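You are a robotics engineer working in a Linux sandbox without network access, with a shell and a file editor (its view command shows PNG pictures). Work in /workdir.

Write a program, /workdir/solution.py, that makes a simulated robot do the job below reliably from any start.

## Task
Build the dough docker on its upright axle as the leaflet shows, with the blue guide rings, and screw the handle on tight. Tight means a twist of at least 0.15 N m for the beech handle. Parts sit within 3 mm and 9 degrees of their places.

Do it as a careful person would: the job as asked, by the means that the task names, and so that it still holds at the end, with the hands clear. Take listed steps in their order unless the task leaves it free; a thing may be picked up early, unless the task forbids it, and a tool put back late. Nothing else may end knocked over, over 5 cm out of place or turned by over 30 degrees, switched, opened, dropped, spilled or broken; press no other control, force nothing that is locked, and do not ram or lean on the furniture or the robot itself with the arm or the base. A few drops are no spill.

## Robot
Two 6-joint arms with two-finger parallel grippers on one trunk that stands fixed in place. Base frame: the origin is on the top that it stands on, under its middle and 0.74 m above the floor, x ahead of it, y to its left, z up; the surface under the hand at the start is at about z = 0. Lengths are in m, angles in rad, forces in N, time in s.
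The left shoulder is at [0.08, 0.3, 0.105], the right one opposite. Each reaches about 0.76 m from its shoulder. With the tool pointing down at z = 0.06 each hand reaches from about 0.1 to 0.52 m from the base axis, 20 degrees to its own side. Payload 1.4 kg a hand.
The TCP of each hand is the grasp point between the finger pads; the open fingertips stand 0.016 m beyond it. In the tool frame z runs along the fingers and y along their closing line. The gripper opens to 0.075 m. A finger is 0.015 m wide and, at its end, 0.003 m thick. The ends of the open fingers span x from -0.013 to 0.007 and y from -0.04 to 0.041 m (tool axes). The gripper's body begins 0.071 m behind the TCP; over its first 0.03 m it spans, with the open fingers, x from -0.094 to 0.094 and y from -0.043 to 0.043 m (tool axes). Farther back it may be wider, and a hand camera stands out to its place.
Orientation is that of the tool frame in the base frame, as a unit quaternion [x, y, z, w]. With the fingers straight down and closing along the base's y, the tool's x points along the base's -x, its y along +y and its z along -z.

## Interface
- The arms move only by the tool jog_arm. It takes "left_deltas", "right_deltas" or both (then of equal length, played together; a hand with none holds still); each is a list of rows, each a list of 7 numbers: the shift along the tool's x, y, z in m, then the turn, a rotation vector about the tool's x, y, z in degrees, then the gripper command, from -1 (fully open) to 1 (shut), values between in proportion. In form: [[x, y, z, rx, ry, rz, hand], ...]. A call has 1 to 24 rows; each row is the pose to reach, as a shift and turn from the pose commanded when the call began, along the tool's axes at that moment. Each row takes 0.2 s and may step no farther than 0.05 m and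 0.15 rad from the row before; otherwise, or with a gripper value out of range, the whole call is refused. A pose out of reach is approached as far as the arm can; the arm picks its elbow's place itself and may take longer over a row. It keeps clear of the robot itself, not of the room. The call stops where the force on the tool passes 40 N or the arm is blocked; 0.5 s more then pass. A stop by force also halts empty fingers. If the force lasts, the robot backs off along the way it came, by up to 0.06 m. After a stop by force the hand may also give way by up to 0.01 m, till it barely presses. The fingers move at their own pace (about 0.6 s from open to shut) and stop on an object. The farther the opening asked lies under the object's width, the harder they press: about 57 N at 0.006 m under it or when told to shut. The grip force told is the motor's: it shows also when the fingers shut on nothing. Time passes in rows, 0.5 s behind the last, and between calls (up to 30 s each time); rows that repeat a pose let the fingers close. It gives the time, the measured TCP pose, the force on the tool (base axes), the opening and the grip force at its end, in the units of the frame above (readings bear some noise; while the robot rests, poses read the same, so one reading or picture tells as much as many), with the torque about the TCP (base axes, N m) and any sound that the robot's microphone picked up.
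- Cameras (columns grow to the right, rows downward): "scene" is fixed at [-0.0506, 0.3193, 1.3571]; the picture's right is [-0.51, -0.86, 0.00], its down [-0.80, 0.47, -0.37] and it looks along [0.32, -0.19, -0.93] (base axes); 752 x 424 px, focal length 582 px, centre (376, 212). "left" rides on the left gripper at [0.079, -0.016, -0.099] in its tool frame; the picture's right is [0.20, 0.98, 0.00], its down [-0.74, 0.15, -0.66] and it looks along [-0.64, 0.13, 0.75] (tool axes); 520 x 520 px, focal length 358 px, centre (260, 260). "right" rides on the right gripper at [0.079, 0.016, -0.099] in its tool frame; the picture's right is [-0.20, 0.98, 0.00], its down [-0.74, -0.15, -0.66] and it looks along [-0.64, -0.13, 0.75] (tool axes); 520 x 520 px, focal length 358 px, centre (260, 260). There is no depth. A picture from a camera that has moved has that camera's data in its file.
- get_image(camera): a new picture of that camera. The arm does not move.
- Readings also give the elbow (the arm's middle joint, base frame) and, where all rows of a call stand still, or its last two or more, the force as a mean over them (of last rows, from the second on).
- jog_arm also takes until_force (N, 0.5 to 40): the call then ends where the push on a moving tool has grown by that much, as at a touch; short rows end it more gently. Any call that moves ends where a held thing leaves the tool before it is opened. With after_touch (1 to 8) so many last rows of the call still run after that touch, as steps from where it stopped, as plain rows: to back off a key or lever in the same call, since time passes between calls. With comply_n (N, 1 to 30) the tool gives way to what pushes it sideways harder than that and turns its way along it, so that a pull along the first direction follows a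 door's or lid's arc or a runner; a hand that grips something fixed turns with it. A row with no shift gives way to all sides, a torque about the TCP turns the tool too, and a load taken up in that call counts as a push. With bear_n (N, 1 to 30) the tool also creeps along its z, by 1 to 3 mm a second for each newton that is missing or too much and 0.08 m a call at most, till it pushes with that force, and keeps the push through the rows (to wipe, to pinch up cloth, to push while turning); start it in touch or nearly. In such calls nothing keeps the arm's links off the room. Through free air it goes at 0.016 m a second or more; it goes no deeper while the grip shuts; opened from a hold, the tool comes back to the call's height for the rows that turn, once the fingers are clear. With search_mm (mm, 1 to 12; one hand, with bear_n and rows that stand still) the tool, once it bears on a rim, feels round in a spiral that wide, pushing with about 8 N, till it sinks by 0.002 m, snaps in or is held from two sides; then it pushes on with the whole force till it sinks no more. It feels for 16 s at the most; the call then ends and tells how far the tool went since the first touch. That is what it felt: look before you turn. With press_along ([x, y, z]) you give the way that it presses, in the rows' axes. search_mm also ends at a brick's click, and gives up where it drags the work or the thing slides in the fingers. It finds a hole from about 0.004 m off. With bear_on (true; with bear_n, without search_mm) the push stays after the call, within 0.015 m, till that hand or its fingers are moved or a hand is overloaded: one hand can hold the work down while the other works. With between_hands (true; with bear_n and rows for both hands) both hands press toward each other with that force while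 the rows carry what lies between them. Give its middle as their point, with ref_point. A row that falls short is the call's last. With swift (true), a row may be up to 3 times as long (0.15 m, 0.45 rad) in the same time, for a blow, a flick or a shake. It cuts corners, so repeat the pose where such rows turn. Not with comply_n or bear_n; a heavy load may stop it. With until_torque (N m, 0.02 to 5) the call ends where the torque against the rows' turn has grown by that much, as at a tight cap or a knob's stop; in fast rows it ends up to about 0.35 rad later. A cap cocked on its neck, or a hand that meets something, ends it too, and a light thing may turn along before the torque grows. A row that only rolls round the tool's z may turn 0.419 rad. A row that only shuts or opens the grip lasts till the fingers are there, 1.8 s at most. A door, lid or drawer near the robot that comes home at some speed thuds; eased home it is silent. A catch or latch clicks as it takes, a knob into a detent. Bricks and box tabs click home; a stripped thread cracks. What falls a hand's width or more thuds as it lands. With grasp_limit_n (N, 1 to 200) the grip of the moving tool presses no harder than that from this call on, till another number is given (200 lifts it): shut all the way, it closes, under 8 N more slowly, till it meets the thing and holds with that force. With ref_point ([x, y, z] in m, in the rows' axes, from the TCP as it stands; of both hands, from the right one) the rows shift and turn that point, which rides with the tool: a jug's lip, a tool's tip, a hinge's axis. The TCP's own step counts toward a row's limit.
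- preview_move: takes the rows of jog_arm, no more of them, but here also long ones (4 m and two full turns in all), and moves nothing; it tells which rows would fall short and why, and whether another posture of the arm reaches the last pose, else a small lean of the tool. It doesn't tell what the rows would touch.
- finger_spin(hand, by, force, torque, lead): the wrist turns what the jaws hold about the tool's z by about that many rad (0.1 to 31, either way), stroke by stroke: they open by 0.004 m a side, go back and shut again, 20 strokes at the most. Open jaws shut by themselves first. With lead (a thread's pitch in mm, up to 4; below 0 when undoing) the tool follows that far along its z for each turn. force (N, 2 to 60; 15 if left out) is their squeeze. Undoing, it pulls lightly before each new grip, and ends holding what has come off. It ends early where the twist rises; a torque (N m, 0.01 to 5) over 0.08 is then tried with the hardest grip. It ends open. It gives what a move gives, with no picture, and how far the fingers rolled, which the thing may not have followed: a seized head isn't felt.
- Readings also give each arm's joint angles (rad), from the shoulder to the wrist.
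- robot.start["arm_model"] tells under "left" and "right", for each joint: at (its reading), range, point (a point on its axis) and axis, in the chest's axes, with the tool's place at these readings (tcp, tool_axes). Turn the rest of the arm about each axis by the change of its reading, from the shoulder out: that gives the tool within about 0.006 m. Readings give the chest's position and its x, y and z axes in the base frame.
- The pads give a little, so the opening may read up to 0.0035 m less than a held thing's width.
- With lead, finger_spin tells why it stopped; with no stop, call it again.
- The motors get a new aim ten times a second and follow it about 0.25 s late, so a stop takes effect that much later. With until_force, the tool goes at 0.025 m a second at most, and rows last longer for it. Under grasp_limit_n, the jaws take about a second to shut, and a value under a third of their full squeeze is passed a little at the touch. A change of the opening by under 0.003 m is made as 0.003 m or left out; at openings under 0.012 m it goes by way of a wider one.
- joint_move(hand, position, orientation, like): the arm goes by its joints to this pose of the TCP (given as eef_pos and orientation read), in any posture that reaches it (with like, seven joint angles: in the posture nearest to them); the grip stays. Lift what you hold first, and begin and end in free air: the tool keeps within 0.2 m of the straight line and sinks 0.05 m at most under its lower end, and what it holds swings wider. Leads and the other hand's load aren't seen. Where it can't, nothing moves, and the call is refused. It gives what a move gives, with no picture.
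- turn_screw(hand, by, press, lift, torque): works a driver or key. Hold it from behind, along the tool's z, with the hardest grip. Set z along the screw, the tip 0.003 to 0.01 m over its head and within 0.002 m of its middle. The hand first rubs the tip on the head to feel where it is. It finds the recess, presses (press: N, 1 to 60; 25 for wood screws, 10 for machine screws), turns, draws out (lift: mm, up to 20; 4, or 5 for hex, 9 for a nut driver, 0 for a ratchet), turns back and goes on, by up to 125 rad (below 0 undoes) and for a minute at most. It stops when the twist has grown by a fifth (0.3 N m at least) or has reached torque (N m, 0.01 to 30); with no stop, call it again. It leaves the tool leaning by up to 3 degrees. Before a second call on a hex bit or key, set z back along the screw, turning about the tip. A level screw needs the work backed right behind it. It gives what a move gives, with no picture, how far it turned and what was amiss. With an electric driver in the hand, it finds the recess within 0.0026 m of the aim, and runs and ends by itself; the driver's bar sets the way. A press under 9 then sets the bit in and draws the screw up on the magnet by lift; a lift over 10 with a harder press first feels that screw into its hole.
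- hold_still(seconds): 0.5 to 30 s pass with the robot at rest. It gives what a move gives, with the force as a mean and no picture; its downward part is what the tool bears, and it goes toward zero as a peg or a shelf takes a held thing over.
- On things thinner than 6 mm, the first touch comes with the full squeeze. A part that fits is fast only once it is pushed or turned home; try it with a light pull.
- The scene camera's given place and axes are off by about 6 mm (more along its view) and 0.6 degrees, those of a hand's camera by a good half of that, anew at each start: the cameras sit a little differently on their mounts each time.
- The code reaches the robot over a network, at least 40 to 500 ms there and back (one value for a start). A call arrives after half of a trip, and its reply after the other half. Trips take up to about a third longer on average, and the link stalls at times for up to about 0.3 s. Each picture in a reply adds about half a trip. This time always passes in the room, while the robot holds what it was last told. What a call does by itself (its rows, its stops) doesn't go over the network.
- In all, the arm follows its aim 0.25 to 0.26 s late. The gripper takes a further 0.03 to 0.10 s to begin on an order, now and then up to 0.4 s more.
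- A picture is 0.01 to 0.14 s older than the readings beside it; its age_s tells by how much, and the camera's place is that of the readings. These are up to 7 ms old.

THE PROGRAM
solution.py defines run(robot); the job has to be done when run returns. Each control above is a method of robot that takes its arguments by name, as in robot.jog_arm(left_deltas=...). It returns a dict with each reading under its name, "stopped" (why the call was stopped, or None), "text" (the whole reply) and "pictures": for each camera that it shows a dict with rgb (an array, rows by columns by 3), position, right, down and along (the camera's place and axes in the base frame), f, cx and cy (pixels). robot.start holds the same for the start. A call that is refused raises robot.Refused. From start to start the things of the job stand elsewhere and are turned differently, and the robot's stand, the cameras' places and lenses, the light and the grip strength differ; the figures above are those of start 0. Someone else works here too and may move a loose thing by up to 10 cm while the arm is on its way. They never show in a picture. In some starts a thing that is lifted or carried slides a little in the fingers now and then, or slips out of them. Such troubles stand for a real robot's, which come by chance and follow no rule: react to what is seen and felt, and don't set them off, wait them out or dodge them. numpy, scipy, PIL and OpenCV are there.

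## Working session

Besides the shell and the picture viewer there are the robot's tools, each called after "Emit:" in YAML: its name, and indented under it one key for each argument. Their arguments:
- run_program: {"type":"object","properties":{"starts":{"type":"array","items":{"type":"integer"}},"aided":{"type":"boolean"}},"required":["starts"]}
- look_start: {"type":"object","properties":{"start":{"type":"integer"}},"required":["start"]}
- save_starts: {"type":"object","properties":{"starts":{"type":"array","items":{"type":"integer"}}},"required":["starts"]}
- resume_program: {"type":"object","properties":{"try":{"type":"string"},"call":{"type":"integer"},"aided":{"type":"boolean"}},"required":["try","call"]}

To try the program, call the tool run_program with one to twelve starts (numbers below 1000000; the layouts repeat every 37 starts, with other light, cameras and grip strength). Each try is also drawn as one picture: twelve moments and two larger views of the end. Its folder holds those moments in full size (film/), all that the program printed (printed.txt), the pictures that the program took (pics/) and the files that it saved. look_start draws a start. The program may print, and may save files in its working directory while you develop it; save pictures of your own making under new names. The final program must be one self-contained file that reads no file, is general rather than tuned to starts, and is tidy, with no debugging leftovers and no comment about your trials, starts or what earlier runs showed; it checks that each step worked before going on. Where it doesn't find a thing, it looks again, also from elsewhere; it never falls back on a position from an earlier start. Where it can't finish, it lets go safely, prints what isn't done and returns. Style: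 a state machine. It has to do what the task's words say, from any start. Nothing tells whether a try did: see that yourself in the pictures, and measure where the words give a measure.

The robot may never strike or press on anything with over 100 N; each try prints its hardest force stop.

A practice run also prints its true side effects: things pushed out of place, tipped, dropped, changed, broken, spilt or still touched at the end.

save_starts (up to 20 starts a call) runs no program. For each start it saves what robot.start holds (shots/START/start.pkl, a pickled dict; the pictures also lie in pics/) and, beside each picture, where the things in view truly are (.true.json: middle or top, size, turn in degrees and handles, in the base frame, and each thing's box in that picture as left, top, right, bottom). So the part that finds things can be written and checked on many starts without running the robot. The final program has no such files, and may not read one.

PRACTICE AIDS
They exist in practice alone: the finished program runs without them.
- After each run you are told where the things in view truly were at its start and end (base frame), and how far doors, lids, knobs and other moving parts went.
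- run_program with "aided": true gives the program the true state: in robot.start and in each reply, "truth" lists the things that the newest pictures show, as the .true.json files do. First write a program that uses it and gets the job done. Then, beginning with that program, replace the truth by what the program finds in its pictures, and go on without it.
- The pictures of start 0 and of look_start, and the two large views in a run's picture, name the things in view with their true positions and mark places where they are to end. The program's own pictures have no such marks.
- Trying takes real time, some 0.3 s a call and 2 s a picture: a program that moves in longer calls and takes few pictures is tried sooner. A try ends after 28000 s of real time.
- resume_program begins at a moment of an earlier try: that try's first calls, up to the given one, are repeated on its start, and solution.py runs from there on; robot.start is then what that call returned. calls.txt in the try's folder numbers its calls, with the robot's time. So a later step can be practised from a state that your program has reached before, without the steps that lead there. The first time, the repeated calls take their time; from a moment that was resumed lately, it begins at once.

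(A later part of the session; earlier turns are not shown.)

```bash
cd /workdir/dev; cat src/6_*.py
```

```text
# ---------------------------------------------------------------- the job

class State(Enum):
    SURVEY = auto()
    CALIBRATE = auto()
    ALIGN = auto()
    CHOOSE = auto()
    SEARCH = auto()
    PICK = auto()
    LAY = auto()
    MOUNT = auto()
    CHECK = auto()
    SCREW = auto()
    SLIP = auto()
    RECOVER = auto()
    FINISH = auto()
    RELEASE = auto()
    DONE = auto()


# Offsets (along the hand's heading, across it) at which a bore is tried on the axle's tip.
PECKS = 0.0016 * np.array([(0, 0), (-1, 0), (1, 0), (0, 1), (0, -1), (-2, 0), (2, 0), (1.2, 1), (-1.2, 1), (1.2, -1), (-1.2, -1),
                           (-3, 0), (3, 0), (2.5, 1), (-2.5, 1), (2.5, -1), (-2.5, -1), (0, 2), (0, -2), (-4, 0), (4, 0)])
# Where the hand looks at the tip from: its turn from the mounting heading, how far behind and how far above the tip.
TIP_LOOKS = [(40 * DEG, 0.025, 0.035), (-40 * DEG, 0.025, 0.035), (0, 0.03, 0.055), (0, 0, 0.03), (65 * DEG, 0.03, 0.045),
             (-65 * DEG, 0.03, 0.045), (20 * DEG, 0, 0.035), (-20 * DEG, 0, 0.035), (10 * DEG, 0.05, 0.04), (0, 0.015, 0.02)]


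class Job:
    def __init__(self, robot):
        self.robot, self.world = robot, World(robot)
        self.planner = Planner(self.world)
        self.todo = STACK + ["handle", "screwing"]
        self.arm = self.plan = self.hold = self.gripped = self.lost_at = None
        self.threaded = False
        self.to_calibrate, self.to_align = [], []
        self.searches = self.search_start = self.setbacks = self.picks = 0

    def run(self, state=State.SURVEY):
        while state is not State.DONE:
            dbg("==", state.name, self.todo[:1])  #DBG
            try:
                state = getattr(self, state.name.lower())()
            except (Trouble, self.robot.Refused) as trouble:
                print(f"{state.name.lower()}: {trouble}")
                dbg("TROUBLE", trouble)  #DBG
                state = self.after(state, trouble)
        print("Not done: " + ", ".join(self.todo) if self.todo else "The docker is built and its handle is tight.")

    def after(self, state, trouble):
        """The state that follows a trouble."""
        if state in (State.FINISH, State.RELEASE):
            return State.RELEASE if state is State.FINISH else State.DONE
        if isinstance(trouble, Slipped):
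            return State.SLIP
        if state is State.PICK:
            self.planner.block(self.arm, grasp_pose(self.plan.thing, self.plan.grasp))
        self.setbacks += 1
        return State.RECOVER if self.setbacks < 8 else State.FINISH

    def use(self, arm):
        """Makes an arm the working one, once the other is out of the way."""
        if self.arm not in (None, arm):
            self.park(self.arm)
        self.arm = arm

    def park(self, arm):
        self.world.travel(arm, arm.rest)

    def progress(self):
        self.todo.pop(0)
        self.setbacks = self.picks = 0

    # -- looking round

    def survey(self):
        """Raises both arms out of the way and looks for the stand from above."""
        world = self.world
        if not world.views:
            world.look(world.scene)
            for arm in world.arms:
                position, rotation = arm.pose
                side = np.cross(UP, heading(arm.read_angles[0]))
                arm.move(*[(position * [1, 1, 0] + z * UP, rot(-lean * DEG * side) @ rotation) for z, lean in ((0.17, 12), (0.32, 45))])
        for arm in world.arms:
            self.park(arm)
        world.look(world.scene)
        world.find_stand()
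        if world.stand is not None:
            world.find_clutter()
        middle = np.array([0.35, 0.1]) if world.stand is None else world.stand
        self.to_calibrate = sorted(world.arms, key=lambda arm: norm(middle - arm.base[:2]) - 0.08 * arm.mirror[1])
        return State.CALIBRATE

    def unseen(self):
        """Whether any of the discs that are needed has not been seen well yet."""
        seen = [thing.kind for thing in self.world.things if thing.present and thing.sure]
        return any(seen.count(kind) < STACK.count(kind) for kind in STACK)

    def calibrate(self):
        """Has an arm look over the table, which finds the parts and calibrates the arm."""
        world, arm = self.world, self.to_calibrate[0]
        self.use(arm)
        arm.grip(OPENING)
        for looks in (5, 4):
            for _ in range(looks):
                cells = table_cells(arm.base[:2] + [0.3, 0] if world.stand is None else world.stand, 0.42)
                things = [thing.centre for thing in world.things if thing.present]
                world.look_over(arm, np.vstack([cells, *things]), np.repeat([1.0, 12.0], [len(cells), len(things)]))
            world.calibrate(arm)
        if world.stand is None:
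            raise Trouble("the axle's stand is not to be seen")
        sightings = [s for thing in world.things if len(thing.sightings) > 1 for s in thing.sightings if s.view.camera is arm]
        arm.calibrated = len(sightings) > 11 or not self.planner.arms
        dbg("things", arm.side, len(sightings), [(t.kind, len(t.sightings), t.xy.round(3).tolist()) for t in world.things if t.present], (arm.errors / arm.spread).round(1))  #DBG
        world.scene.calibrated = True
        world.weed()
        if arm.calibrated:
            self.planner.arms.append(arm)
            self.to_align.insert(0, arm)
            for _ in range(3):
                cells = table_cells(world.stand, 0.4, 0.02)
                cells = cells[~world.bare(cells) & (world.distances(cells, but=("table", "clutter")) > 0.015)]
                if len(cells) and self.unseen():
                    world.look_over(arm, cells, 1 / (0.1 + norm(cells - arm.base)) ** 2)
        else:
            world.forget(arm)
        self.to_calibrate.pop(0)
        return State.CALIBRATE if self.to_calibrate else State.ALIGN

    def align(self):
        """Has an arm measure the axle's tip from round the pose in which it would bring the parts there."""
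        world, planner, arm = self.world, self.planner, self.to_align[0]
        yaw = planner.axle_yaw(arm, "wheel", Hold(np.array([0.008, 0, 0.017]), 45 * DEG))
        if np.isfinite(yaw):
            self.use(arm)
            arm.grip(OPENING)
            for count, (turn, behind, above) in enumerate(TIP_LOOKS, 1):
                parts, leans = grid([1, 0.7, 0.4], np.array([36, 42, 48, 56]) * DEG).T
                yaws = yaw + turn * parts
                goals = arm.angles(np.append(world.stand, TIP_Z + above) - behind * heading(yaws), leaning(yaws, leans))
                with suppress(NoWay):
                    world.travel(arm, *goals[world.clearance(arm, goals) > 0.012][:3])
                    world.look(arm)
                if count >= 4 and count % 2 == 0 and world.find_tip(arm) > (3 if count < 8 else 2):
                    planner.builders.insert(0, arm)
                    break
        self.to_align.pop(0)
        if self.to_align:
            return State.ALIGN
        world.find_stand()
        world.find_handle(world.views)
        world.find_clutter()
        planner.yaws.clear()
        dbg("builders", [a.side for a in planner.builders], [(t.kind, round(t.support), t.xy.round(3).tolist()) for t in world.things if t.present])  #DBG
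        if not planner.builders:
            print("The axle's tip is not to be seen.")
        return State.CHOOSE if planner.builders else State.FINISH

    def search(self):
        """Looks for the next part again: first where it was lost, then everywhere and with each hand."""
        world, arms = self.world, self.planner.arms
        self.searches += 1
        if self.searches > 24:
            print(f"There is no {self.todo[0]} to be had.")
            return State.FINISH
        if self.searches == 1:
            self.search_start = len(world.views)
        if self.searches % 7 == 2:
            self.park(self.arm)
            world.look(world.scene)
        else:
            self.use(self.arm if self.searches < 5 else arms[(self.searches - 5) // 5 % len(arms)])
            self.arm.grip(OPENING)
            near = self.lost_at is not None and self.searches < 5
            cells = table_cells(self.lost_at, 0.13) if near else table_cells(world.stand, 0.5)
            world.look_over(self.arm, cells, since=self.search_start)
        if self.todo[0] == "handle":
            world.find_handle(world.views[self.search_start:])
        world.find_clutter()
        return State.CHOOSE

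    # -- fetching a part

    def choose(self):
        """Chooses the next part, the arm for it and its grasp."""
        self.world.thin_out()
        self.plan = plan = self.planner.plan(self.todo, self.arm)
        if plan is None:
            return State.SEARCH
        dbg("plan", plan.arm.side, plan.thing.kind, plan.thing.xy, plan.grasp / DEG, round(plan.cost, 1), plan.yaw, plan.place)  #DBG
        self.picks += 1
        if self.picks > 20:
            print(f"The {self.todo[0]} cannot be brought to the axle.")
            return State.FINISH
        self.use(plan.arm)
        return State.PICK

    def lose(self, thing, where):
        thing.present, self.lost_at = False, where[:2]
        dbg("LOST", thing.kind, where)  #DBG

    def locate(self, thing):
        """The part's middle as a close picture shows it, or None if it is not where it was thought to be."""
        view = self.world.look(self.arm)
        if thing.kind == "handle":
            shares = [view.share(colour, points @ rot(thing.yaw * UP).T + np.append(thing.xy, 0))[0] for colour, points in HANDLE]
            dbg(" handle", np.round(shares, 1))  #DBG
            return thing.centre if min(shares[:2]) > 0.45 else None
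        fit = fit_disc(view, thing.kind, thing.centre, np.eye(3, 6) * [[0.004], [0.004], [0.001]], (8, 4, 2, 1.5))
        dbg(" fit", ((fit.centre - thing.centre) * 1e3).round(1), fit.quality)  #DBG
        return fit.centre if thing.present and fit.quality > 0.45 and norm(fit.centre - thing.centre) < 0.008 else None

    def confirm_handle(self):
        """Looks at the handle afresh from two sides, and tells whether the plan still fits it."""
        world, known, first = self.world, self.plan.thing, len(self.world.views)
        for _ in range(2):
            world.look_over(self.arm, known.centre + circle(0.05), since=first)
        seen = world.find_handle(world.views[first:])
        if seen is None:
            self.lose(known, known.xy)
            return False
        self.plan = self.plan._replace(thing=seen)
        return norm(seen.xy - known.xy) < 0.005 and abs(wrap(seen.yaw - known.yaw)) < 10 * DEG

    def descend(self, pose, heights, tolerance):
        """Comes down to a pose at the table."""
        arm = self.arm
        arm.sink(pose, heights)
        if 0.0025 < norm(arm.miss(pose)) < 0.007:
            arm.sink(pose, heights[-1:])
        if norm(arm.miss(pose)) > tolerance:
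            self.planner.block(arm, pose)
            arm.trim = np.zeros(6)
            arm.move(raised(pose))
            raise Stopped(f"the {arm.side} hand does not get down to the table")

    def pick(self):
        """Comes down over the part, measuring it twice on the way, grips it and lifts it."""
        if self.plan.thing.kind == "handle" and not self.confirm_handle():
            return State.CHOOSE
        world, planner, (_, arm, thing, grasp, _, _) = self.world, self.planner, self.plan
        room = planner.gaps(arm, grasp_pose(thing, grasp[None]), thing)[0]
        hover, arm.opening = raised(grasp_pose(thing, grasp)), opening_for(thing)
        world.travel(arm, arm.angles(*hover))
        for last in (False, True):
            centre = self.locate(thing)
            if centre is None:
                self.lose(thing, thing.xy)
            else:
                thing.xy = centre[:2]
            if centre is None or planner.gaps(arm, grasp_pose(thing, grasp[None]), thing)[0] < min(room, 0.003) - 0.004:
                arm.move(hover)
                return State.CHOOSE
            if not last:
                arm.sink(grasp_pose(thing, grasp, centre), [0.034, 0.02])
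        self.descend(grasp_pose(thing, grasp, centre), [0.012, 0.005, 0.0], 0.005)
        arm.grip(0.0)
        dbg(" shut", arm.width)  #DBG
        if not arm.spans(thing.span):
            arm.grip(opening_for(thing))
            arm.move(hover)
            self.lose(thing, thing.xy)
            raise Trouble(f"the jaws missed the {thing.kind}")
        self.gripped, self.hold, thing.present = arm.pose, hold_of(thing, centre, arm.pose), False
        self.searches, self.lost_at, self.threaded = 0, None, False
        stations = np.linspace(0, thing.length, 7)[1::2] if thing.kind == "handle" else [thing.length / 2]
        arm.load = np.array([[*(self.hold.point + upright(self.hold) * station), thing.span / 2 + 0.002] for station in stations])
        arm.span = thing.span
        arm.move(raised(self.gripped), step=0.015)
        return State.LAY if self.plan.yaw is None else State.MOUNT

    def lay(self):
        """Lays the held part down on a free place."""
        world, arm, thing = self.world, self.arm, self.plan.thing
        planned = [] if self.plan.place is None else [self.plan.place]
        places = np.array([*planned, *self.planner.places(arm, thing, self.gripped)[:40:10], np.append(thing.xy, 0)])
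        positions, rotations = shifted(self.gripped, thing, places)
        index = world.travel(arm, *arm.angles(positions + ABOVE * UP, rotations))
        self.descend((positions[index], rotations[index]), [0.025, 0.012, 0.005, 0.0005], 0.015)
        arm.grip(opening_for(thing))
        world.things.append(Thing(thing.kind, places[index, :2], thing.yaw + places[index, 2]))
        arm.move(raised((positions[index], rotations[index])))
        return State.CHOOSE

    def slip(self):
        """Goes on after a part has left the hand, onto the axle or onto the table."""
        if self.at_axle():
            self.let_go(self.arm.pose)
            return State.CHECK
        self.lose(self.plan.thing, self.arm.pose[0])
        self.arm.grip(OPENING)
        return State.CHOOSE

    # -- building

    def on_axle(self, height, offset=(0, 0)):
        """The pose that holds the part's lower face at a height over the axle's tip."""
        point = np.append(self.world.tip.xy, TIP_Z + height) + rot(self.plan.yaw * UP) @ [*offset, 0]
        return over(point, self.hold, self.plan.yaw)

    def at_axle(self):
        """Whether the hand has brought its part right over the axle, or onto it."""
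        position, rotation = self.arm.pose
        return self.plan.yaw is not None and norm((position + rotation @ self.hold.point)[:2] - self.world.tip.xy) < 0.015

    def peck(self, offset):
        """Lowers the part onto the tip with a light push, and tells how far below the tip it has got."""
        arm, pose = self.arm, self.on_axle(0, offset)
        arm.move(self.on_axle(0.018, offset), step=0.012)
        arm.sink(pose, [0.013, 0.008, 0.004], self.hold.point)
        arm.move(self.on_axle(-0.013, offset), step=0.004)
        dbg(" peck", offset * 1e3, (arm.miss(pose, self.hold.point) @ rot(self.plan.yaw * UP) * 1e3).round(1))  #DBG
        return arm.miss(pose, self.hold.point)[2]

    def mount(self):
        """Brings the part over the axle, finds the tip with its bore and slides it on."""
        world, arm, thing = self.world, self.arm, self.plan.thing
        world.travel(arm, arm.angles(*self.on_axle(ABOVE)), arm.angles(*self.on_axle(0.035)))
        arm.sink(self.on_axle(0), [0.035, 0.022], self.hold.point)
        view, tip, shift = world.picture(arm), np.append(world.tip.xy, TIP_Z), np.zeros(2)
        dbg_keep("hand", view, kind=thing.kind, hold=tuple(self.hold), pose=arm.bent(view.reading, arm.errors))  #DBG
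        sighting = sight_tip(view, tip, min(TIP_Z - world.seat, 0.04), 0.004)
        if sighting:
            ray = view.ray(sighting.pixel)
            shift[1] = (view.position + ray * (ray @ (tip - view.position)) - tip) @ np.cross(UP, heading(self.plan.yaw))
        dbg(" tip", shift * 1e3, sighting and (sighting.pixel - view.project(tip)).round(1))  #DBG
        level = self.peck(shift + [0, 0.008]) if thing.kind == "handle" else 0.0
        for offset in PECKS + shift:
            depth = self.peck(offset) - level
            if thing.kind == "handle" and depth > 0.0035:
                resting = self.on_axle(-depth - level, offset)
                arm.move(resting)
                self.let_go(resting)
                return State.CHECK
            if thing.kind != "handle" and depth > 0.006:
                low = self.on_axle(max(world.seat + 0.002 - TIP_Z, -0.07 - thing.length / 2), offset)
                arm.move(low, step=0.008)
                dbg(" low", (arm.miss(low) * 1e3).round(1))  #DBG
                if arm.miss(low)[2] > -0.007:
                    self.threaded = True
                    self.let_go(low)
                    return State.CHECK
        raise Trouble(f"the {thing.kind} does not go on the axle")

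    def let_go(self, pose):
        """Opens the jaws at a pose on the axle, and lifts the hand off the handle."""
        self.arm.grip(max(opening_for(self.plan.thing), 0.06))
        if self.plan.thing.kind == "handle":
            self.arm.move(raised(pose), step=0.015)

    def check(self):
        """Looks whether the part is in its place; one that was felt to slide down the axle counts even if it is not seen."""
        world, arm, thing = self.world, self.arm, self.plan.thing
        if thing.kind == "handle":
            world.axle_top = TIP_Z + HANDLE_LENGTH
            dbg_keep("stands", world.picture(arm), tip=world.tip.xy)  #DBG
            self.progress()
            return State.SCREW
        disc, seated = DISCS[thing.kind], False
        centre = np.append(world.tip.xy, world.seat + disc.height / 2)
        for height in (0.055, 0.04, 0.075):
            arm.move(self.on_axle(max(world.seat + height - TIP_Z, -0.075)), step=0.015)
            view = world.picture(arm)
            fit = fit_disc(view, thing.kind, centre, np.eye(3, 6) * [[0.001], [0.001], [0.002]], (6, 3, 2, 1.5))
            share = view.share(disc.colour, fit.centre + circle(0.8 * disc.radius, disc.height / 2, 24))[0]
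            dbg(" seat", ((fit.centre - centre) * 1e3).round(1), fit.quality, share)  #DBG
            if seated := fit.quality > 0.5 and share > 0.15:
                break
        if seated or self.threaded:
            world.seat += disc.height
            self.progress()
        else:
            print(f"The {thing.kind} is not on the axle.")
            self.lose(thing, world.stand)
        arm.move(self.on_axle(ABOVE), step=0.02)
        return State.CHOOSE

    def screw(self):
        """Turns the handle in strokes till it is so tight that its corners force the jaws apart."""
        world = self.world
        middle, point = np.append(world.tip.xy, TIP_Z + 0.042), np.array([0, 0, 0.004])
        arm, lean, first, stroke = self.planner.strokes(point, middle, self.arm)
        dbg("strokes", arm.side, lean / DEG, first / DEG, stroke / DEG)  #DBG

        def pose(angle, down=0.0):
            return over(middle - down * UP, Hold(point, lean), first - angle)

        def swing(start, end):
            arm.move(*[pose(angle) for angle in np.linspace(start, end, 25)])

        self.use(arm)
        arm.opening = 0.06
        world.travel(arm, arm.angles(*raised(pose(stroke / 2))))
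        arm.move(pose(stroke / 2), step=0.015)
        angle, turned, twists, tight, there = stroke / 2, 0.0, [], False, True
        while not tight and turned < 9 * 2 * np.pi:
            swing(angle, 0)
            angle = 0
            arm.correct(pose(0), point)
            arm.move(pose(0))
            arm.grip(0.0, force=32)
            if not (there := arm.spans(HANDLE_FLATS)):
                break
            narrowest = arm.width
            row = [round(arm.width * 1e3, 1)]  #DBG
            for angle in np.arange(15 * DEG, stroke + 0.01, 15 * DEG):
                arm.move(*[pose(angle - back * DEG, 0.004) for back in (10, 5, 0)], turn=0.07)
                twists.append(arm.moment[2])
                turned, narrowest = turned + 15 * DEG, min(narrowest, arm.width)
                hard = np.array(twists[-2:]) - np.median(twists) > 0.3
                row.append((round(arm.width * 1e3, 1), round(float(twists[-1]), 2)))  #DBG
                if tight := hard.all() or (hard[-1] and arm.width > narrowest + 0.0008):
                    break
            dbg(" stroke", round(turned / DEG), (arm.miss(pose(angle), point) * 1e3).round(1), row)  #DBG
            arm.grip(0.06)
        arm.grip(0.06)
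        swing(angle, stroke / 2)
        arm.move(raised(pose(stroke / 2)), step=0.015)
        dbg_keep("screwed", world.picture(arm), tip=world.tip.xy)  #DBG
        if not there:
            self.todo.insert(0, "handle")
            self.lost_at, world.axle_top = world.stand, TIP_Z
            raise Trouble("the handle is not on the axle")
        if not tight:
            raise Trouble("the handle does not get tight")
        print(f"The handle took {turned / 2 / np.pi:.1f} turns and a twist of {twists[-1] - np.median(twists):.2f} N m.")
        self.progress()
        return State.FINISH

    # -- ending

    def clear(self):
        """Lifts a held part off the axle and lays it down, or opens an empty hand; then takes the hand away."""
        arm = self.arm
        if arm is None:
            return
        if arm.span:
            if self.at_axle():
                arm.move(self.on_axle(0.035), step=0.012)
            self.plan = self.plan._replace(yaw=None, place=None)
            self.lay()
        arm.grip(max(arm.opening, 0.06) if self.todo[:1] == ["screwing"] else arm.opening or OPENING)
        self.park(arm)

    def recover(self):
        """Gets the hand clear after a setback, and takes the job up where it stands."""
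        self.clear()
        if self.to_calibrate:
            return State.CALIBRATE
        if self.to_align:
            return State.ALIGN
        if not self.planner.builders:
            return State.SURVEY
        return State.SCREW if self.todo[0] == "screwing" else State.CHOOSE

    def finish(self):
        self.clear()
        return State.DONE

    def release(self):
        """Lets go where the hand is, when it cannot be taken away."""
        self.arm.grip(OPENING)
        return State.DONE


def run(robot):
    Job(robot).run()
```

```bash
cd /workdir/dev; cat src/2_*.py
```

```text
# ---------------------------------------------------------------- pictures

def ramp(value, zero, one):
    return np.clip((value - zero) / (one - zero), 0, 1)


class View:
    """One picture, with the calibrated place of its camera and a mask of what the robot hides."""

    def __init__(self, picture, camera):
        self.camera = camera
        self.rgb = picture["rgb"]
        self.f, self.centre = picture["f"], np.array([picture["cx"], picture["cy"]])
        axes = np.array([picture["right"], picture["down"], picture["along"]]).T
        self.reading = camera.reading(np.array(picture["position"]), rot(rotvec(axes)))
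        self.size = np.array(self.rgb.shape[1::-1])
        self.hidden = np.zeros(self.rgb.shape[:2], np.uint8)
        self.sightings = []
        self.update()

    def update(self):
        position, axes = self.camera.place(self.reading[None], self.camera.errors)
        self.position, self.axes = position[0], axes[0]

    def project(self, points):
        local = (points - self.position) @ self.axes
        return local[..., :2] / np.maximum(local[..., 2:], 1e-3) * self.f + self.centre

    def ray(self, pixel):
        flat = (pixel - self.centre) / self.f
        return unit(np.concatenate([flat, np.ones_like(flat[..., :1])], -1)) @ self.axes.T

    def at_height(self, pixel, z):
        ray = self.ray(pixel)
        return self.position + ray * (z - self.position[2]) / np.minimum(ray[..., 2:], -1e-3)

    def pixels(self, points):
        """Rows and columns of the points, and whether each lies in the free part of the picture."""
        pixel = self.project(points)
        index = np.clip(pixel, 0, self.size - 1).astype(int)
        where = index[..., 1], index[..., 0]
        return where, (pixel > 2).all(-1) & (pixel < self.size - 2).all(-1) & (self.hidden[where] == 0)

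    def hide_spheres(self, centres, radii):
        depth = (centres - self.position) @ self.axes[:, 2]
        for pixel, z, radius in zip(self.project(centres), depth, radii):
            if z > 1.5 * radius:
                cv2.circle(self.hidden, np.round(pixel).astype(int).tolist(), int(self.f * radius / z), 1, -1)

    def classify(self):
        """Rates each pixel for each colour, measured against the wood of the table top."""
        logs = np.log(cv2.GaussianBlur(self.rgb.astype(np.float32), (0, 0), 0.6) + 4)
        red, green, blue = logs.transpose(2, 0, 1)
        tones = np.stack([logs.mean(2), red - blue, green - (red + blue) / 2], -1)
        where, free = self.pixels(grid(np.arange(0.1, 0.55, 0.01), np.arange(-0.4, 0.7, 0.01), [0.0]))
        wood = tones[where][free]
        wood = wood[(wood[:, 1] > 0.22) & (wood[:, 1] < 0.7)]
        if len(wood) > 150 or (self.camera.wood is None and len(wood)):
            self.camera.wood = np.median(wood, 0)
        if self.camera.wood is None:
            self.camera.wood = np.median(tones, (0, 1))
        light, warm, lime = (tones - self.camera.wood).transpose(2, 0, 1)
        grey = ramp(warm, -0.08, -0.18) * ramp(warm, -0.75, -0.6)
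        colours = {
            "table": ramp(abs(warm), 0.16, 0.09) * ramp(abs(lime), 0.09, 0.05) * ramp(light, -0.8, -0.55),
            "blue": ramp(warm, -0.55, -0.85),
            "red": ramp(lime, -0.18, -0.36),
            "white": grey * ramp(light, -0.02, 0.16),
            "grey": grey,
            "dark": ramp(light, -0.3, -0.6) * ramp(warm, 0.1, -0.05) * ramp(warm, -0.8, -0.6),
            "brass": ramp(warm + 2 * lime, 0.3, 0.6) * ramp(lime, -0.02, 0.04),
            "beech": ramp(warm, 0.05, 0.13) * ramp(warm, 0.6, 0.45) * ramp(abs(lime), 0.14, 0.08),
        }
        self.colours = {name: (255 * value).astype(np.uint8) for name, value in colours.items()}

    def shed(self, *colours):
        """Frees the memory of the ratings that are not needed any more."""
        self.colours = {name: value for name, value in self.colours.items() if name not in colours}

    def tones(self):
        """Lightness and warmth, in which steel and beech stand out from the table."""
        return np.log(self.rgb.astype(np.float32) + 4) @ np.float32([[15, 15, 15], [90, 0, -90]]).T

    def steepness(self, points):
        return np.clip(-unit(points - self.position)[..., 2], 0, 1)

    def share(self, colour, points):
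        """The mean rating for a colour over the visible points, and the share that is visible."""
        where, free = self.pixels(points)
        return (self.colours[colour][where] * free).sum(-1) / 255 / np.maximum(free.sum(-1), 1), free.mean(-1)


def profiles(image, pixels, normals, offsets):
    places = (pixels[:, None] + normals[:, None] * offsets[:, None] - 0.5).astype(np.float32)
    return cv2.remap(image, places[..., 0], places[..., 1], cv2.INTER_CUBIC, borderMode=cv2.BORDER_REPLICATE)


def find_edges(image, pixels, normals, reach):
    """Offset and strength of the best edge on each normal: a fall, or in colour pictures any change."""
    offsets = np.arange(-reach - 1, reach + 1.01, 0.5)
    values = profiles(image, pixels, normals, offsets)
    fall, offsets = values[:, :-2] - values[:, 2:], offsets[1:-1]
    if fall.ndim == 3:
        fall = norm(fall)
    best = np.clip(np.argmax(fall * np.exp(-0.5 * (offsets / reach) ** 2), 1), 1, len(offsets) - 2)
    before, peak, after = (fall[np.arange(len(best)), best + step] for step in (-1, 0, 1))
    shift = np.clip(0.5 * (before - after) / np.minimum(before - 2 * peak + after, -1e-6), -1, 1)
    return offsets[best] + 0.5 * shift, peak


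def outward(view, points, tangents, away):
    """Picture normals of a curve in space, signed like the directions 'away'."""
    pixels = view.project(points)
    along = unit(view.project(points + 1e-4 * tangents) - pixels)
    normals = np.stack([along[:, 1], -along[:, 0]], 1)
    return normals * np.sign((normals * (view.project(points + 1e-4 * away) - pixels)).sum(1))[:, None]


def silhouette(view, points, count=72):
    """Evenly spaced points on the outline of a convex body, with their outward picture normals."""
    pixels = view.project(points)
    hull = cv2.convexHull(pixels.astype(np.float32), returnPoints=False)[:, 0]
    hull = np.append(hull, hull[0])
    run = np.append(0, np.cumsum(norm(np.diff(pixels[hull], axis=0))))
    steps = np.linspace(0, run[-1], count, endpoint=False)
    points = np.stack([np.interp(steps, run, points[hull, i]) for i in range(3)], 1)
    return points, outward(view, points, unit(np.roll(points, -1, 0) - np.roll(points, 1, 0)), points - points.mean(0))


def disc_outline(view, kind, centre):
    """The edges by which a level disc is measured: a wheel's upper face and bore, otherwise the silhouette."""
    disc = DISCS[kind]
    if kind == "wheel":
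        away = np.vstack([circle(1, count=60), -circle(1, count=24)])
        points = centre + away * np.repeat([disc.radius, -BORE], [60, 24])[:, None] + UP * disc.height / 2
        return points, outward(view, points, np.cross(UP, away), away)
    rims = [circle(disc.radius - inset, side * (disc.height / 2 - 0.001 + inset), 60)
            for side in (1, -1) for inset in (0, 0.001)]
    return silhouette(view, centre + np.vstack(rims))


Fit = namedtuple("Fit", "centre quality")


def fit_outline(view, image, outline, centre, moves, reaches):
    """Moves an upright body till its outline lies on the picture's edges.

    Each row of moves is one standard deviation of a shift and a turn that the body may make.
    The quality is the share of the visible outline that ends on a clear edge.
    """
    amounts, start, axis = np.zeros(len(moves)), centre, UP
    for reach in reaches:
        points, normals = outline(centre, axis)
        free = view.pixels(points)[1]
        if free.mean() < 0.3:
            return Fit(centre, 0.0)
        points, normals = points[free], normals[free]
        pixels = view.project(points)
        offsets, strength = find_edges(image, pixels, normals, reach)
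        moved = points + 1e-3 * (moves[:, None, :3] + np.cross(moves[:, None, 3:], points - centre))
        slopes = 1e3 * ((view.project(moved) - pixels) * normals).sum(-1).T
        weights = trust = np.clip(strength / max(np.median(strength), 3.0), 0, 1.2) ** 2
        for _ in range(5):
            weighted = slopes.T * weights
            step = np.linalg.solve(weighted @ slopes + np.eye(len(moves)), weighted @ offsets - amounts)
            misses = offsets - slopes @ step
            weights = trust / (1 + (misses / (0.3 * reach)) ** 2)
        amounts += step
        centre, axis = start + amounts @ moves[:, :3], rot(amounts @ moves[:, 3:]) @ UP
    return Fit(centre, float(np.mean((abs(misses) < 0.8) & (strength > 5))))


# Where a point of known height is seen, how far off it looks and by what share that may be wrong.
Sighting = namedtuple("Sighting", "view kind z pixel distance vagueness")


def sight_discs(view):
    """Finds the discs that lie flat on the table."""
    found = []
    for kind, disc in DISCS.items():
        mask = ((view.colours[disc.colour] > 110) & (view.hidden == 0)).astype(np.uint8)
        mask = cv2.morphologyEx(mask, cv2.MORPH_CLOSE, np.ones((3, 3), np.uint8))
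        for blob in cv2.findContours(mask, cv2.RETR_EXTERNAL, cv2.CHAIN_APPROX_SIMPLE)[0]:
            if len(blob) < 5:
                continue
            moments = cv2.moments(cv2.convexHull(blob))
            if moments["m00"] < 8:
                continue
            pixel = np.array([moments["m10"], moments["m01"]]) / moments["m00"] + 0.5
            sighting = sight_disc(view, kind, pixel, moments["m00"])
            if sighting and all(norm(sighting.pixel - other.pixel) > 3 for other in found):
                found.append(sighting)
    return found


def sight_disc(view, kind, pixel, area):
    """Checks a blob for the size, outline and surroundings of a disc on the table."""
    disc = DISCS[kind]
    if view.ray(pixel)[2] > -0.25:
        return None
    centre = view.at_height(pixel, disc.height * (0.8 if kind == "wheel" else 0.5))
    centre[2] = disc.height / 2
    points = disc_outline(view, kind, centre)[0]
    outline = view.project(points).astype(np.float32)
    if not 0.3 < area / cv2.contourArea(cv2.convexHull(outline)) < 2.6 or view.pixels(points)[1].mean() < 0.85:
        return None
    distance, width = norm(centre - view.position), np.ptp(outline, axis=0).max()
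    moves = np.hstack([np.diag([0.01, 0.01, 0.05 * distance]) @ turn_onto(UP, view.ray(pixel)).T, np.zeros((3, 3))])
    fit = fit_disc(view, kind, centre, moves, (2 + round(width / 10), 2 + round(width / 40), 1.5, 1.5))
    pixel, ranged = view.project(fit.centre), norm(fit.centre - view.position)
    around = view.share("table", centre * [1, 1, 0] + circle(disc.span / 2 + 0.012, count=24))[0]
    inside = view.share(disc.colour, fit.centre + circle(0.75 * disc.radius, 0.4 * disc.height))[0]
    bored = kind != "wheel" or view.share("white", fit.centre + circle(0.3 * BORE, disc.height / 2))[0] < 0.5
    if fit.quality > 0.6 and abs(np.log(ranged / distance)) < 0.16 and around > 0.45 and inside > 0.35 and bored:
        return Sighting(view, kind, disc.height / 2, pixel, ranged, 0.005 + 0.3 * ranged / view.f / disc.radius)
    return None


def fit_disc(view, kind, centre, moves, reaches):
    image = view.rgb @ np.float32(DISCS[kind].feature)
    return fit_outline(view, image, lambda centre, _: disc_outline(view, kind, centre), centre, moves, reaches)


def axle_outline(view, tip, axis, length):
    """Both sides of the axle's upper end and the crown of its tip."""
    side = unit(np.cross(axis, tip - view.position))
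    depths = np.append(np.linspace(0.002, 0.011, 8), np.linspace(0.016, max(length, 0.017), 24))
    away = np.repeat([side, -side], len(depths), 0)
    depths = np.tile(depths, 2)[:, None]
    points = tip - axis * depths + away * np.where(depths < TIP_Z - SHOULDER_Z, TIP_RADIUS, SHAFT_RADIUS)
    rims = np.vstack([circle(TIP_RADIUS - 0.001, 0, 24), circle(TIP_RADIUS, -0.001, 24), circle(TIP_RADIUS, -0.008, 24)])
    crown, normals = silhouette(view, tip + rims, 40)
    top = np.argsort(normals @ (view.project(tip - 0.001 * axis) - view.project(tip)))[:10]
    return np.vstack([points, crown[top]]), np.vstack([outward(view, points, axis, away), normals[top]])


def sight_tip(view, tip, length, reach):
    """Finds the axle's tip within a reach of where it is expected; length is how much of the axle is bare."""
    points, normals = axle_outline(view, tip, UP, length)
    if view.pixels(points)[1].mean() < 0.85 or view.steepness(tip) > 0.85:
        return None
    distance = norm(tip - view.position)
    image = view.tones()
    across = unit(np.cross(UP, tip - view.position))
    along = unit(np.cross(tip - view.position, across))
    best = tip
    for direction, span, groups in ((across, reach, [slice(0, 32), slice(32, 64)]),
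                                    (along, 0.6 * reach, [slice(0, 8), slice(32, 40), slice(64, 69), slice(69, 74)])):
        shifts = np.arange(-span, span, 0.4 * distance / view.f)[:, None] * direction
        pixels = view.project(points + (best - tip) + shifts[:, None]).reshape(-1, 2)
        values = profiles(image, pixels, np.tile(normals, (len(shifts), 1)), np.array([-1.0, 1.0]))
        change = np.tanh(norm(values[:, 0] - values[:, 1]) / 10).reshape(len(shifts), -1)
        best = best + shifts[np.prod([change[:, group].mean(1) for group in groups], 0).argmax()]
    moves = np.array([[*0.001 * across, 0, 0, 0], [*0.001 * along, 0, 0, 0], [*0.02 * (tip - view.position), 0, 0, 0],
                      [0, 0, 0, *0.02 * np.cross(UP, across)]])
    fit = fit_outline(view, image, lambda *pose: axle_outline(view, *pose, length), best, moves, (2, 1.5, 1.5))
    return Sighting(view, "tip", TIP_Z, view.project(fit.centre), distance, 1.0) if fit.quality > 0.65 else None


def match(views, template, places):
    """Rates places (x, y, yaw) on the table, from 0 to 1, by how well the views show a template's coloured points."""
    turns, rating = rot(places[:, 2:] * UP), np.ones(len(places))
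    for colour, points in template:
        points = points @ turns.transpose(0, 2, 1) + places[:, None] * [1, 1, 0]
        shares, seen = np.transpose([view.share(colour, points) for view in views], (1, 0, 2))
        seen = seen * [view.steepness(points[:, 0]) ** 3 for view in views]
        rating *= 0.03 + (shares * seen).sum(0) / (seen.sum(0) + 0.05)
    return rating ** (1 / len(template))


def best_match(views, template, places, step):
    """The best of the places, refined on ever finer grids round it, and its rating."""
    best = places[np.argmax(match(views, template, places))]
    for scale in (0.5, 0.2, 0.08):
        places = best + grid(*[np.arange(-2, 3)] * 3) * step * scale
        ratings = match(views, template, places)
        best = places[ratings > ratings.max() - 0.003].mean(0)
    return best, ratings.max()


STAND = [("dark", np.vstack([circle(0.022, 0.05, 8), circle(0.026, 0.02, 8)])),
         ("dark", circle(0.036, 0.005, 8)),
         ("beech", circle(0.006, 0.058, 4)),
         ("grey", circle(0.009, SEAT_Z - 0.002, 6)),
         ("table", circle(0.08, 0.0, 12))]
SQUARE = np.array([point for point in grid(*[np.linspace(-1, 1, 7)] * 2, [0.0]) if abs(point).max() == 1])
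PLATE = [("grey", SQUARE * [0.038, 0.048, 0] + 0.004 * UP), ("table", SQUARE * [0.043, 0.053, 0] + 0.003 * UP)]
LEAFLET = [("white", grid([0.003], np.linspace(-0.2, 0.2, 11), [0.006])),
           ("table", grid([-0.008], np.linspace(-0.2, 0.2, 11), [0.0])),
           ("white", np.array([[LEAFLET_SLOPE * z, y, z] for y in (-0.2, 0.2) for z in (0.02, 0.05, 0.1, 0.2)])),
           ("table", grid([0.0, 0.008], [-0.223, 0.223], [0.0]))]
HANDLE = [("beech", grid([-0.015, -0.005, 0.005], [-0.008, 0, 0.008], [0.018])),
          ("beech", grid([0.015, 0.024, 0.032], [-0.008, 0, 0.008], [0.018])),
          ("grey", np.array([[-0.032, y, z] for y, z in [(0, 0.029), (-0.01, 0.025), (0.01, 0.025)]])),
          ("table", grid([-0.03, -0.01, 0.01, 0.03], [-0.022, 0.022], [0.015])),
          ("table", grid([-0.05, 0.05], [-0.007, 0.007], [0.015]))]
```

```bash
cd /workdir; ls; ls tries 2>/dev/null | tail -30; cat dev/brief.py; cat dev/snap.py; cat dev/debug_tail.py; cat dev/kv.py
```

```text
dev
pics
runs
shots
solution.py
start0
# brief.py RUN [from [to]] : the try's notes, a line for each choice
import re,sys,snap
d=snap.folder(sys.argv[1]);lo=int(sys.argv[2]) if len(sys.argv)>2 else 0;hi=int(sys.argv[3]) if len(sys.argv)>3 else 9999;W=int(sys.argv[4]) if len(sys.argv)>4 else 330
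for b in open(d+'/out.txt').read().split('== CHOOSE')[1:]:
    m=re.search(r'\[(\d+)\]',b)
    if not m or not lo<=int(m.group(1))<=hi: continue
    ls=[re.sub(r'^\[\d+\] *','',l) for l in b.splitlines()[1:] if not re.search(r'== PICK|== MOUNT|== CHECK|^\[\d+\] *$'+('' if W>400 else '|sink'),l)]
    t=re.sub(r'\s+',' ',' | '.join(ls));t=re.sub(r'(\.\d{3})\d',r'\1',t).replace('.000','').replace('[ ','[').replace(' ]',']')
    print(m.group(),t[:W])
# snap.py RUN CALL : rebuilds the Job of an earlier try at the last state boundary with <= CALL calls made; writes state.pkl
import sys,glob,pickle,types,io
class Halt(BaseException): pass
class Refused(Exception): pass
class Replay:
    def __init__(s,L): s.L=L;s.i=0;s.start=L[0][2];s.Refused=Refused
    def __getattr__(s,n):
        if n.startswith('__'): raise AttributeError(n)
        def g(**k):
            s.i+=1
            if s.i>=len(s.L): raise Halt()
            assert s.L[s.i][0]==n,(s.i,n,s.L[s.i][0])
            o=s.L[s.i][2]
            if 'refused' in o: raise Refused(o['refused'])
            return o
        return g
def folder(run):
    return (glob.glob(f'/workdir/runs/{run}') or sorted(glob.glob(f'/workdir/runs/{run}*')))[0]
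class Pic(dict):
    def __missing__(s,k):
        import cv2
        return cv2.imread(s['file'])[...,::-1].copy()
def loadlog(d):
    L=pickle.load(open(d+'/log.pkl','rb'));F=[f for f in sorted(glob.glob(d+'/pics/*.png'),key=lambda f:int(f.split('/')[-1].split('_')[0])) if '/000_' not in f]
    for (n,k,o),f in zip([l for l in L if l[0]=='get_image'],F):
        for c,p in o['pictures'].items():
            if 'rgb' not in p: assert c in f;o['pictures'][c]=Pic(p,file=f)
    return L
def build(run,call):
    d=folder(run);L=loadlog(d)
    m=types.ModuleType('snapmod');sys.modules['snapmod']=m;exec(compile(open(d+'/solution.py').read(),d+'/solution.py','exec'),m.__dict__)
    r=Replay(L);got={}
    import os
    if os.path.exists(d+'/state_in.pkl'):
        job,first=load(d+'/state_in.pkl',m.__dict__,r)
    else: job,first=m.Job(r),None
    def dbg(*a):
        if a[0]=='==' and r.i>=call:
            got['state']=a[1];raise Halt()
        if a[0]=='things' or a[0]=='==': pass
    m.dbg=dbg
    oview=m.World.view
    def view(s,*a,**k):
        v=oview(s,*a,**k);v.call=r.i;return v
    m.World.view=view
    try: job.run(*([m.State[first]] if first else []))
    except Halt: pass
    return job,got.get('state'),r,L
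class P(pickle.Pickler):
    def persistent_id(s,o): return 'robot' if isinstance(o,Replay) else None
def load(path,space,robot):
    class U(pickle.Unpickler):
        def find_class(s,mod,name): return space[name] if mod=='snapmod' else super().find_class(mod,name)
        def persistent_load(s,p): return robot
    return U(open(path,'rb')).load()
def current(run,call):
    """The Job of an earlier try, in the classes of the current sol.py."""
    import sol
    job,state,r,L=build(run,call);b=io.BytesIO();P(b).dump((job,state));open('/tmp/cur.pkl','wb').write(b.getvalue())
    job,state=load('/tmp/cur.pkl',sol.__dict__,r);return job,state,r,L
if __name__=='__main__':
    job,state,r,L=build(sys.argv[1],int(sys.argv[2]))
    P(open('/workdir/dev/state.pkl','wb')).dump((job,state));print('state',state,'after call',r.i,job.todo)


import pickle, traceback, time, re
np.set_printoptions(precision=4, suppress=True, linewidth=200)
_out = []
_log = []
def dbg(*a):
    _out.append('[%d] ' % len(_log) + ' '.join(('%.4f' % x if isinstance(x, float) else str(x)) for x in a))
    if DBG_PRINT: print(_out[-1])
_keep = []
def dbg_keep(tag, view, **data):
    _keep.append((len(_log) - 1, tag, view.camera.side if hasattr(view.camera, 'side') else 'scene', view.position, view.axes, view.camera.wood, np.packbits(view.hidden), data))
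DBG_PRINT = False
class Logged:
    def __init__(s, robot):
        s.r = robot; s.start = robot.start; s.Refused = robot.Refused; _log.clear(); _out.clear(); _log.append(('start', {}, robot.start))
    def __getattr__(s, n):
        f = getattr(s.r, n)
        def g(**k):
            try: o = f(**k)
            except s.Refused as e:
                _log.append((n, k, {'refused': str(e)})); raise
            _log.append((n, k, {**o, 'pictures': {c: {a: b for a, b in p.items() if a != 'rgb'} for c, p in (o.get('pictures') or {}).items()}}))
            odd = [l for l in o.get('text', '').splitlines() if not re.match(r'(clock|left_|right_|left joints|right joints|chest|taken|stops so far)', l)]
            if odd: dbg('TEXT', odd)
            return o
        return g
_run = globals().get('run')
def run(robot):
    try:
        (globals().get('experiment') or _run)(Logged(robot))
    except Exception:
        dbg(traceback.format_exc()); print('CRASH', traceback.format_exc()[-400:])
    finally:
        dbg('cpu', time.process_time(), 'MB', __import__('resource').getrusage(0).ru_maxrss >> 10); pickle.dump(_log, open('log.pkl', 'wb')); pickle.dump(_keep, open('keep.pkl', 'wb')); open('out.txt', 'w').write('\n'.join(_out) + '\n')
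import pickle,glob,re,types,numpy as np,cv2,json
from sol import *
from snap import loadlog
def kview(L,k):
    pic=L[k[0]][2]['pictures'][k[2]];v=View.__new__(View);v.rgb=pic['rgb'];v.f=pic['f'];v.centre=np.array([pic['cx'],pic['cy']]);v.size=np.array(v.rgb.shape[1::-1])
    v.position,v.axes=k[3],k[4];v.hidden=np.unpackbits(k[6]).reshape(v.rgb.shape[:2]);v.camera=types.SimpleNamespace(wood=k[5]);return v
def picks(pattern):
    for d in sorted(glob.glob(f'/workdir/runs/{pattern}*')):
        try: K=[k for k in pickle.load(open(d+'/keep.pkl','rb')) if k[1]=='hand']
        except FileNotFoundError: continue
        L=loadlog(d);O=[(int(re.match(r'\[(\d+)',l).group(1)),l) for l in open(d+'/out.txt') if l.startswith('[')]
        for a,b in zip(K,K[1:]):
            if not np.allclose(a[7]['hold'][0],b[7]['hold'][0]): continue
            P=[]
            for n,l in O:
                if n>b[0] and '== ' in l: break
                if n>b[0] and ' peck' in l: P.append([float(x) for x in re.findall(r'-?\d+\.?\d*',l.split('peck')[1])])
            yield d,L,a,b,P
```

```bash
cd /workdir; ls runs | grep ^020; cd dev; python brief.py 020_start150 0 9999 420 | tail -32
```

```text
020_start116
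020_start146
020_start150
020_start155
020_start156
020_start161
020_start163
020_start169
020_start171
020_start172
020_start180
020_start184
[75] plan left blue ring [0.32 0.500] [24. 33. 0.] -10 0.397 None | fit [0.2 0.1 0.] 0.986 | sink 0.020 [0.9 -0.2 -0.] | fit [0.5 0.3 -0.2] 1 | sink 0 [-1.4 -0.3 -0.2] | shut 0.055 | sink 0.022 [0.8 0.5 -0.1] | tip [0. 0.167] [0.5 -0.3] | sink 0.004 [-0.5 -0.8 -0.6] | peck [0. 0.167] [0. 0.3 13.] | low [-0.1 1.5 0.5] | seat [-0.6 -0.5 1.3] 0.930 0.919
[101] plan left wheel [0.335 0.297] [0. 33. 0.] -10.200 0.397 None | fit [0.9 0.2 -0.6] 0.904 | sink 0.020 [-0.1 -0.3 -1.] | fit [0.9 0.1 -0.6] 0.892 | sink 0 [-0.1 0. -0.5] | shut 0.052 | sink 0.022 [0.3 -0.1 -1.5] | tip [0. -0.116] [-0.3 0.] | sink 0.004 [0.2 -0.1 -0.1] | peck [0. -0.116] [-0.6 -0.9 12.4] | low [-0.6 -0.9 -0.5] | seat [-0.4 0.3 0.4] 0.702 0.842
[127] plan left spacer [0.232 0.295] [84. 33. 0.] -9.600 0.397 None | fit [0.1 -1.9 0.7] 0.791 | sink 0.020 [-0.7 -0.6 0.5] | fit [0.4 0.2 -1.5] 0.527 | sink 0 [-0.4 0.5 -0.7] | shut 0.022 | sink 0.022 [-0. -0.2 0.5] | tip [0. -0.925] [-2.2 -0.5] | sink 0.004 [0.2 -0.2 -0.9] | peck [0. -0.925] [0. 0.2 12.6] | low [-0.2 0.1 -0.1] | seat [-1. -0.1 1.9] 0.875 0.834
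[153] plan left wheel [0.216 0.483] [54. 33. 0.] -10.100 0.397 None | fit [-0.2 0.2 0.4] 0.940 | sink 0.020 [1.4 0.7 -1.1] | fit [-0.2 0. 0.6] 0.892 | sink 0 [-0.4 -0.5 -0.2] | shut 0.053 | sink 0.022 [1.2 0.5 0.4] | tip [0. 0.120] [0.4 -0.3] | sink 0.004 [0.3 0. 0.6] | peck [0. 0.120] [-0.6 -1.2 12.9] | low [0.3 -0.3 -2.2] | seat [-0.3 -0.7 0.3] 0.750 0.868
[179] plan left spacer [0.125 0.469] [342. 33. 0.] -9.600 0.397 None | fit [-2.7 0.6 2.2] 1 | sink 0.020 [0.7 1.1 -0.4] | fit [-2.7 0.8 1.8] 1 | sink 0 [0.6 -0.6 0.4] | shut 0.022 | sink 0.022 [0.7 1.1 0.7] | tip [0. -0.168] [-0.4 -0.] | sink 0.004 [0.1 -0.4 -0.6] | peck [0. -0.168] [-0.7 -0.4 12.3] | low [0.6 0.2 -0.4] | seat [-0.6 -0.2 1.3] 0.861 0.862
[204] plan left wheel [0.347 0.408] [102. 33. 0.] -6.700 0.397 None | fit [-0.6 2.7 -2.9] 0.642 | sink 0.020 [0.3 -0.1 -0.5] | fit [-0.9 3.1 -2.1] 0.654 | sink 0 [-0.4 0.3 -0.] | shut 0.052 | sink 0.022 [0.5 0.9 -0.2] | tip [0. -0.442] [-0.9 -0.8] | sink 0.004 [-0.8 -0.1 -0.6] | peck [0. -0.442] [0.3 0. 12.] | low [-0.7 -1.3 -0.9] | seat [-0.6 0. -0.2] 0.678 0.865
[230] plan left spacer [0.170 0.245] [54. 33. 0.] -7.700 0.397 None | fit [-1. -1.8 1.9] 0.902 | sink 0.020 [0.2 0.2 0.7] | fit [-0.8 -2. 1.6] 0.958 | sink 0 [-0. 0.3 0.6] | shut 0.022 | sink 0.022 [1.9 -0.3 0.3] | tip [0. -0.082] [-0.2 -0.3] | sink 0.004 [1.2 0.5 0.1] | peck [0. -0.082] [0.2 -0.3 13.9] | low [0.4 0.5 -1.5] | seat [-0.9 -0.5 0.5] 0.805 0.879
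[255] plan left wheel [0.148 0.378] [348. 15. 0.] -1.200 None [0.25 0.57 0.] | TEXT ["left hand out of reach, approached as far as the arm can: row 2 (row 2: the arm would meet the robot's body; short by 0.031 m and 0.0 rad)"] | fit [0.2 0.1 0.2] 0.916 | TEXT ["left hand out of reach, approached as far as the arm can: row 1 (row 1: the arm would meet the robot's body; short by 0.007 m and 0.0 rad)"] | TROUBLE the left arm 
[264] plan left wheel [0.149 0.378] [66. -24. 0.] 0.400 None [0.28 0.54 0.698] | fit [-0.2 0.1 -0.3] 0.773 | sink 0.020 [1.2 1.1 -3.7] | fit [-0.1 0.4 -0.5] 0.738 | sink 0 [-0. 1.3 -1.7] | shut 0.052 | == LAY ['wheel'] | sink 0 [0.6 1.7 0.7]
[282] plan left wheel [0.28 0.54] [6. 33. 0.] -10.200 0.397 None | fit [0.3 0.4 -0.5] 0.928 | sink 0.020 [0.7 -0.4 -2.9] | fit [0.2 0.9 -0.6] 0.892 | sink 0 [-0.1 -0.7 -0.6] | shut 0.052 | TROUBLE the part slipped out of the left hand | == SLIP ['wheel'] | seat [-0.6 0.1 -0.7] 0.607 0.879
[301] plan left blue ring [0.111 0.128] [246. 33. 0.] -6.200 0.397 None | fit [0.8 1.6 3.] 0.986 | sink 0.020 [-0.1 -0.9 -3.6] | fit [1. 2.1 2.9] 0.986 | TEXT ["left hand out of reach, approached as far as the arm can: row 1 (row 1: the arm would meet the robot's body; short by 0.003 m and 0.0 rad)"] | sink 0 [2.1 -3.1 -4.2] | sink 0 [2.1 -3.1 -4.2] | TROUBLE the left hand does not get down to the table | == RECOVER ['blue
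[316] plan left blue ring [0.112 0.126] [312. 15. 0.] -9.300 None [0.28 0.09 0.] | fit [-0.6 1.3 2.5] 0.986 | sink 0.020 [0.9 -2.8 -1.9] | fit [-1.3 1.2 2.6] 0.986 | sink 0 [1.9 -4.8 0.4] | sink 0 [1.5 -4.9 0.8] | TROUBLE the left hand does not get down to the table | == RECOVER ['blue ring']
[330] plan left blue ring [0.110 0.125] [246. 15. 0.] -9.200 None [0.28 0.09 0.] | fit [-0.8 1.6 2.7] 1 | sink 0.020 [0.7 -3.7 -4.4] | fit [-0.1 1.9 2.8] 0.986 | sink 0 [1.4 -4.2 -0.9] | sink 0 [1.6 -4.4 -0.4] | shut 0.055 | == LAY ['blue ring'] | sink 0 [0.2 0.2 0.2]
[349] plan left blue ring [0.28 0.09] [318. 33. 0.] -10.200 0.397 None | fit [-5.2 2.2 1.4] 0.986 | sink 0.020 [0.3 -1.4 -6.4] | fit [-1.3 1. 1.] 0.986 | sink 0 [0.7 1.2 -2.8] | sink 0 [0.6 0.4 -1.9] | shut 0.055 | sink 0.022 [-0.9 -1. -1.2] | tip [0. -0.185] [-0.4 -0.5] | sink 0.004 [-2. -0.3 -7.5] | peck [0. -0.185] [-1.7 0.6 5.2] | sink 0.004 [-2.6 -1.1 -9.4] | peck [-1.6 -0.185] [-2.9 -0.1 4.3] | sink 0.004 [-2.9 -1. -
[481] plan left blue ring [0.28 0.09] [318. 33. 0.] -10.200 0.397 None | fit [-1.1 0.8 1.2] 0.986 | sink 0.020 [2.6 -0.6 -3.] | fit [-1. 0.3 0.9] 0.972 | sink 0 [0.1 0.4 -4.7] | sink 0 [-0.3 -0.2 -4.4] | shut 0.055 | sink 0.022 [1.6 1.4 -2.4] | tip [0. -0.685] [-1.5 -0.6] | sink 0.004 [-1.8 -0.6 -7.2] | peck [0. -0.685] [-1.4 -0.2 5.7] | sink 0.004 [-2.3 -1.6 -9.1] | peck [-1.6 -0.685] [-3.3 0.4 4.8] | sink 0.004 [-3. -1.3
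[613] plan left blue ring [0.28 0.09] [318. 33. 0.] -10.200 0.397 None | fit [-1.2 0.3 1.2] 0.986 | sink 0.020 [1.9 -1.1 -5.2] | fit [-1.3 0.9 1.] 0.986 | sink 0 [0.2 0.5 -3.7] | sink 0 [-0. 0. -3.3] | shut 0.055 | sink 0.022 [1.7 0. -2.7] | tip [0. -0.435] [-1. -0.5] | sink 0.004 [-1.7 -0.5 -6.9] | peck [0. -0.435] [-1.5 -0.5 5.7] | sink 0.004 [-2.8 -1.1 -9.4] | peck [-1.6 -0.435] [-2.7 0.3 3.7] | sink 0.004 [-3. -1.1 -10
[745] plan left blue ring [0.28 0.09] [318. 33. 0.] -10.200 0.397 None | fit [1.8 -2. 1.4] 0.985 | sink 0.020 [0.2 -3.6 -3.7] | fit [-1.1 0.8 0.9] 0.986 | sink 0 [-0.4 0.6 -4.4] | sink 0 [1. -0. -2.3] | shut 0.055 | sink 0.022 [2.2 1.8 -3.] | tip [0. -0.668] [-1.6 0.1] | sink 0.004 [-2.9 -1.3 -7.6] | peck [0. -0.668] [-5.4 0.2 -0.9] | sink 0.004 [-3.4 -1.7 -10.6] | peck [-1.6 -0.668] [-5.8 0.9 -0.8] | sink 0.004 [-3.8 -1.1
[876] plan left blue ring [0.28 0.09] [318. 33. 0.] -10.200 0.397 None | fit [-1.4 1. 1.6] 0.986 | sink 0.020 [0. -2.4 -5.4] | fit [-1.3 1. 1.2] 0.986 | sink 0 [-0.3 0.5 -5.] | sink 0 [0.6 -0.6 -2.7] | shut 0.055 | sink 0.022 [0.8 -0.3 -1.] | tip [0. -0.491] [-1.1 -0.3] | sink 0.004 [-2.4 -1.2 -5.3] | peck [0. -0.491] [-1.8 0.1 4.5] | sink 0.004 [-3.4 -0.8 -10.2] | peck [-1.6 -0.491] [-6.2 0. -1.] | sink 0.004 [-3.7 -1. -1
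[1008] plan left blue ring [0.28 0.09] [318. 33. 0.] -10.200 0.397 None | fit [-1.2 1. 1.4] 0.986 | sink 0.020 [-0.6 -1.8 -3.4] | fit [-1.1 0.8 0.9] 0.986 | sink 0 [0.4 0.1 -4.2] | sink 0 [0.4 0. -2.7] | shut 0.055 | sink 0.022 [0.5 -0.3 -2.3] | tip [0. -0.698] [-1.6 -0.6] | sink 0.004 [-2.3 -0.2 -6.1] | peck [0. -0.698] [-1.9 0.4 5.] | sink 0.004 [-2.6 -1.7 -8.9] | peck [-1.6 -0.698] [-3.1 0.1 4.3] | sink 0.004 [-3.5 -1.6 
```

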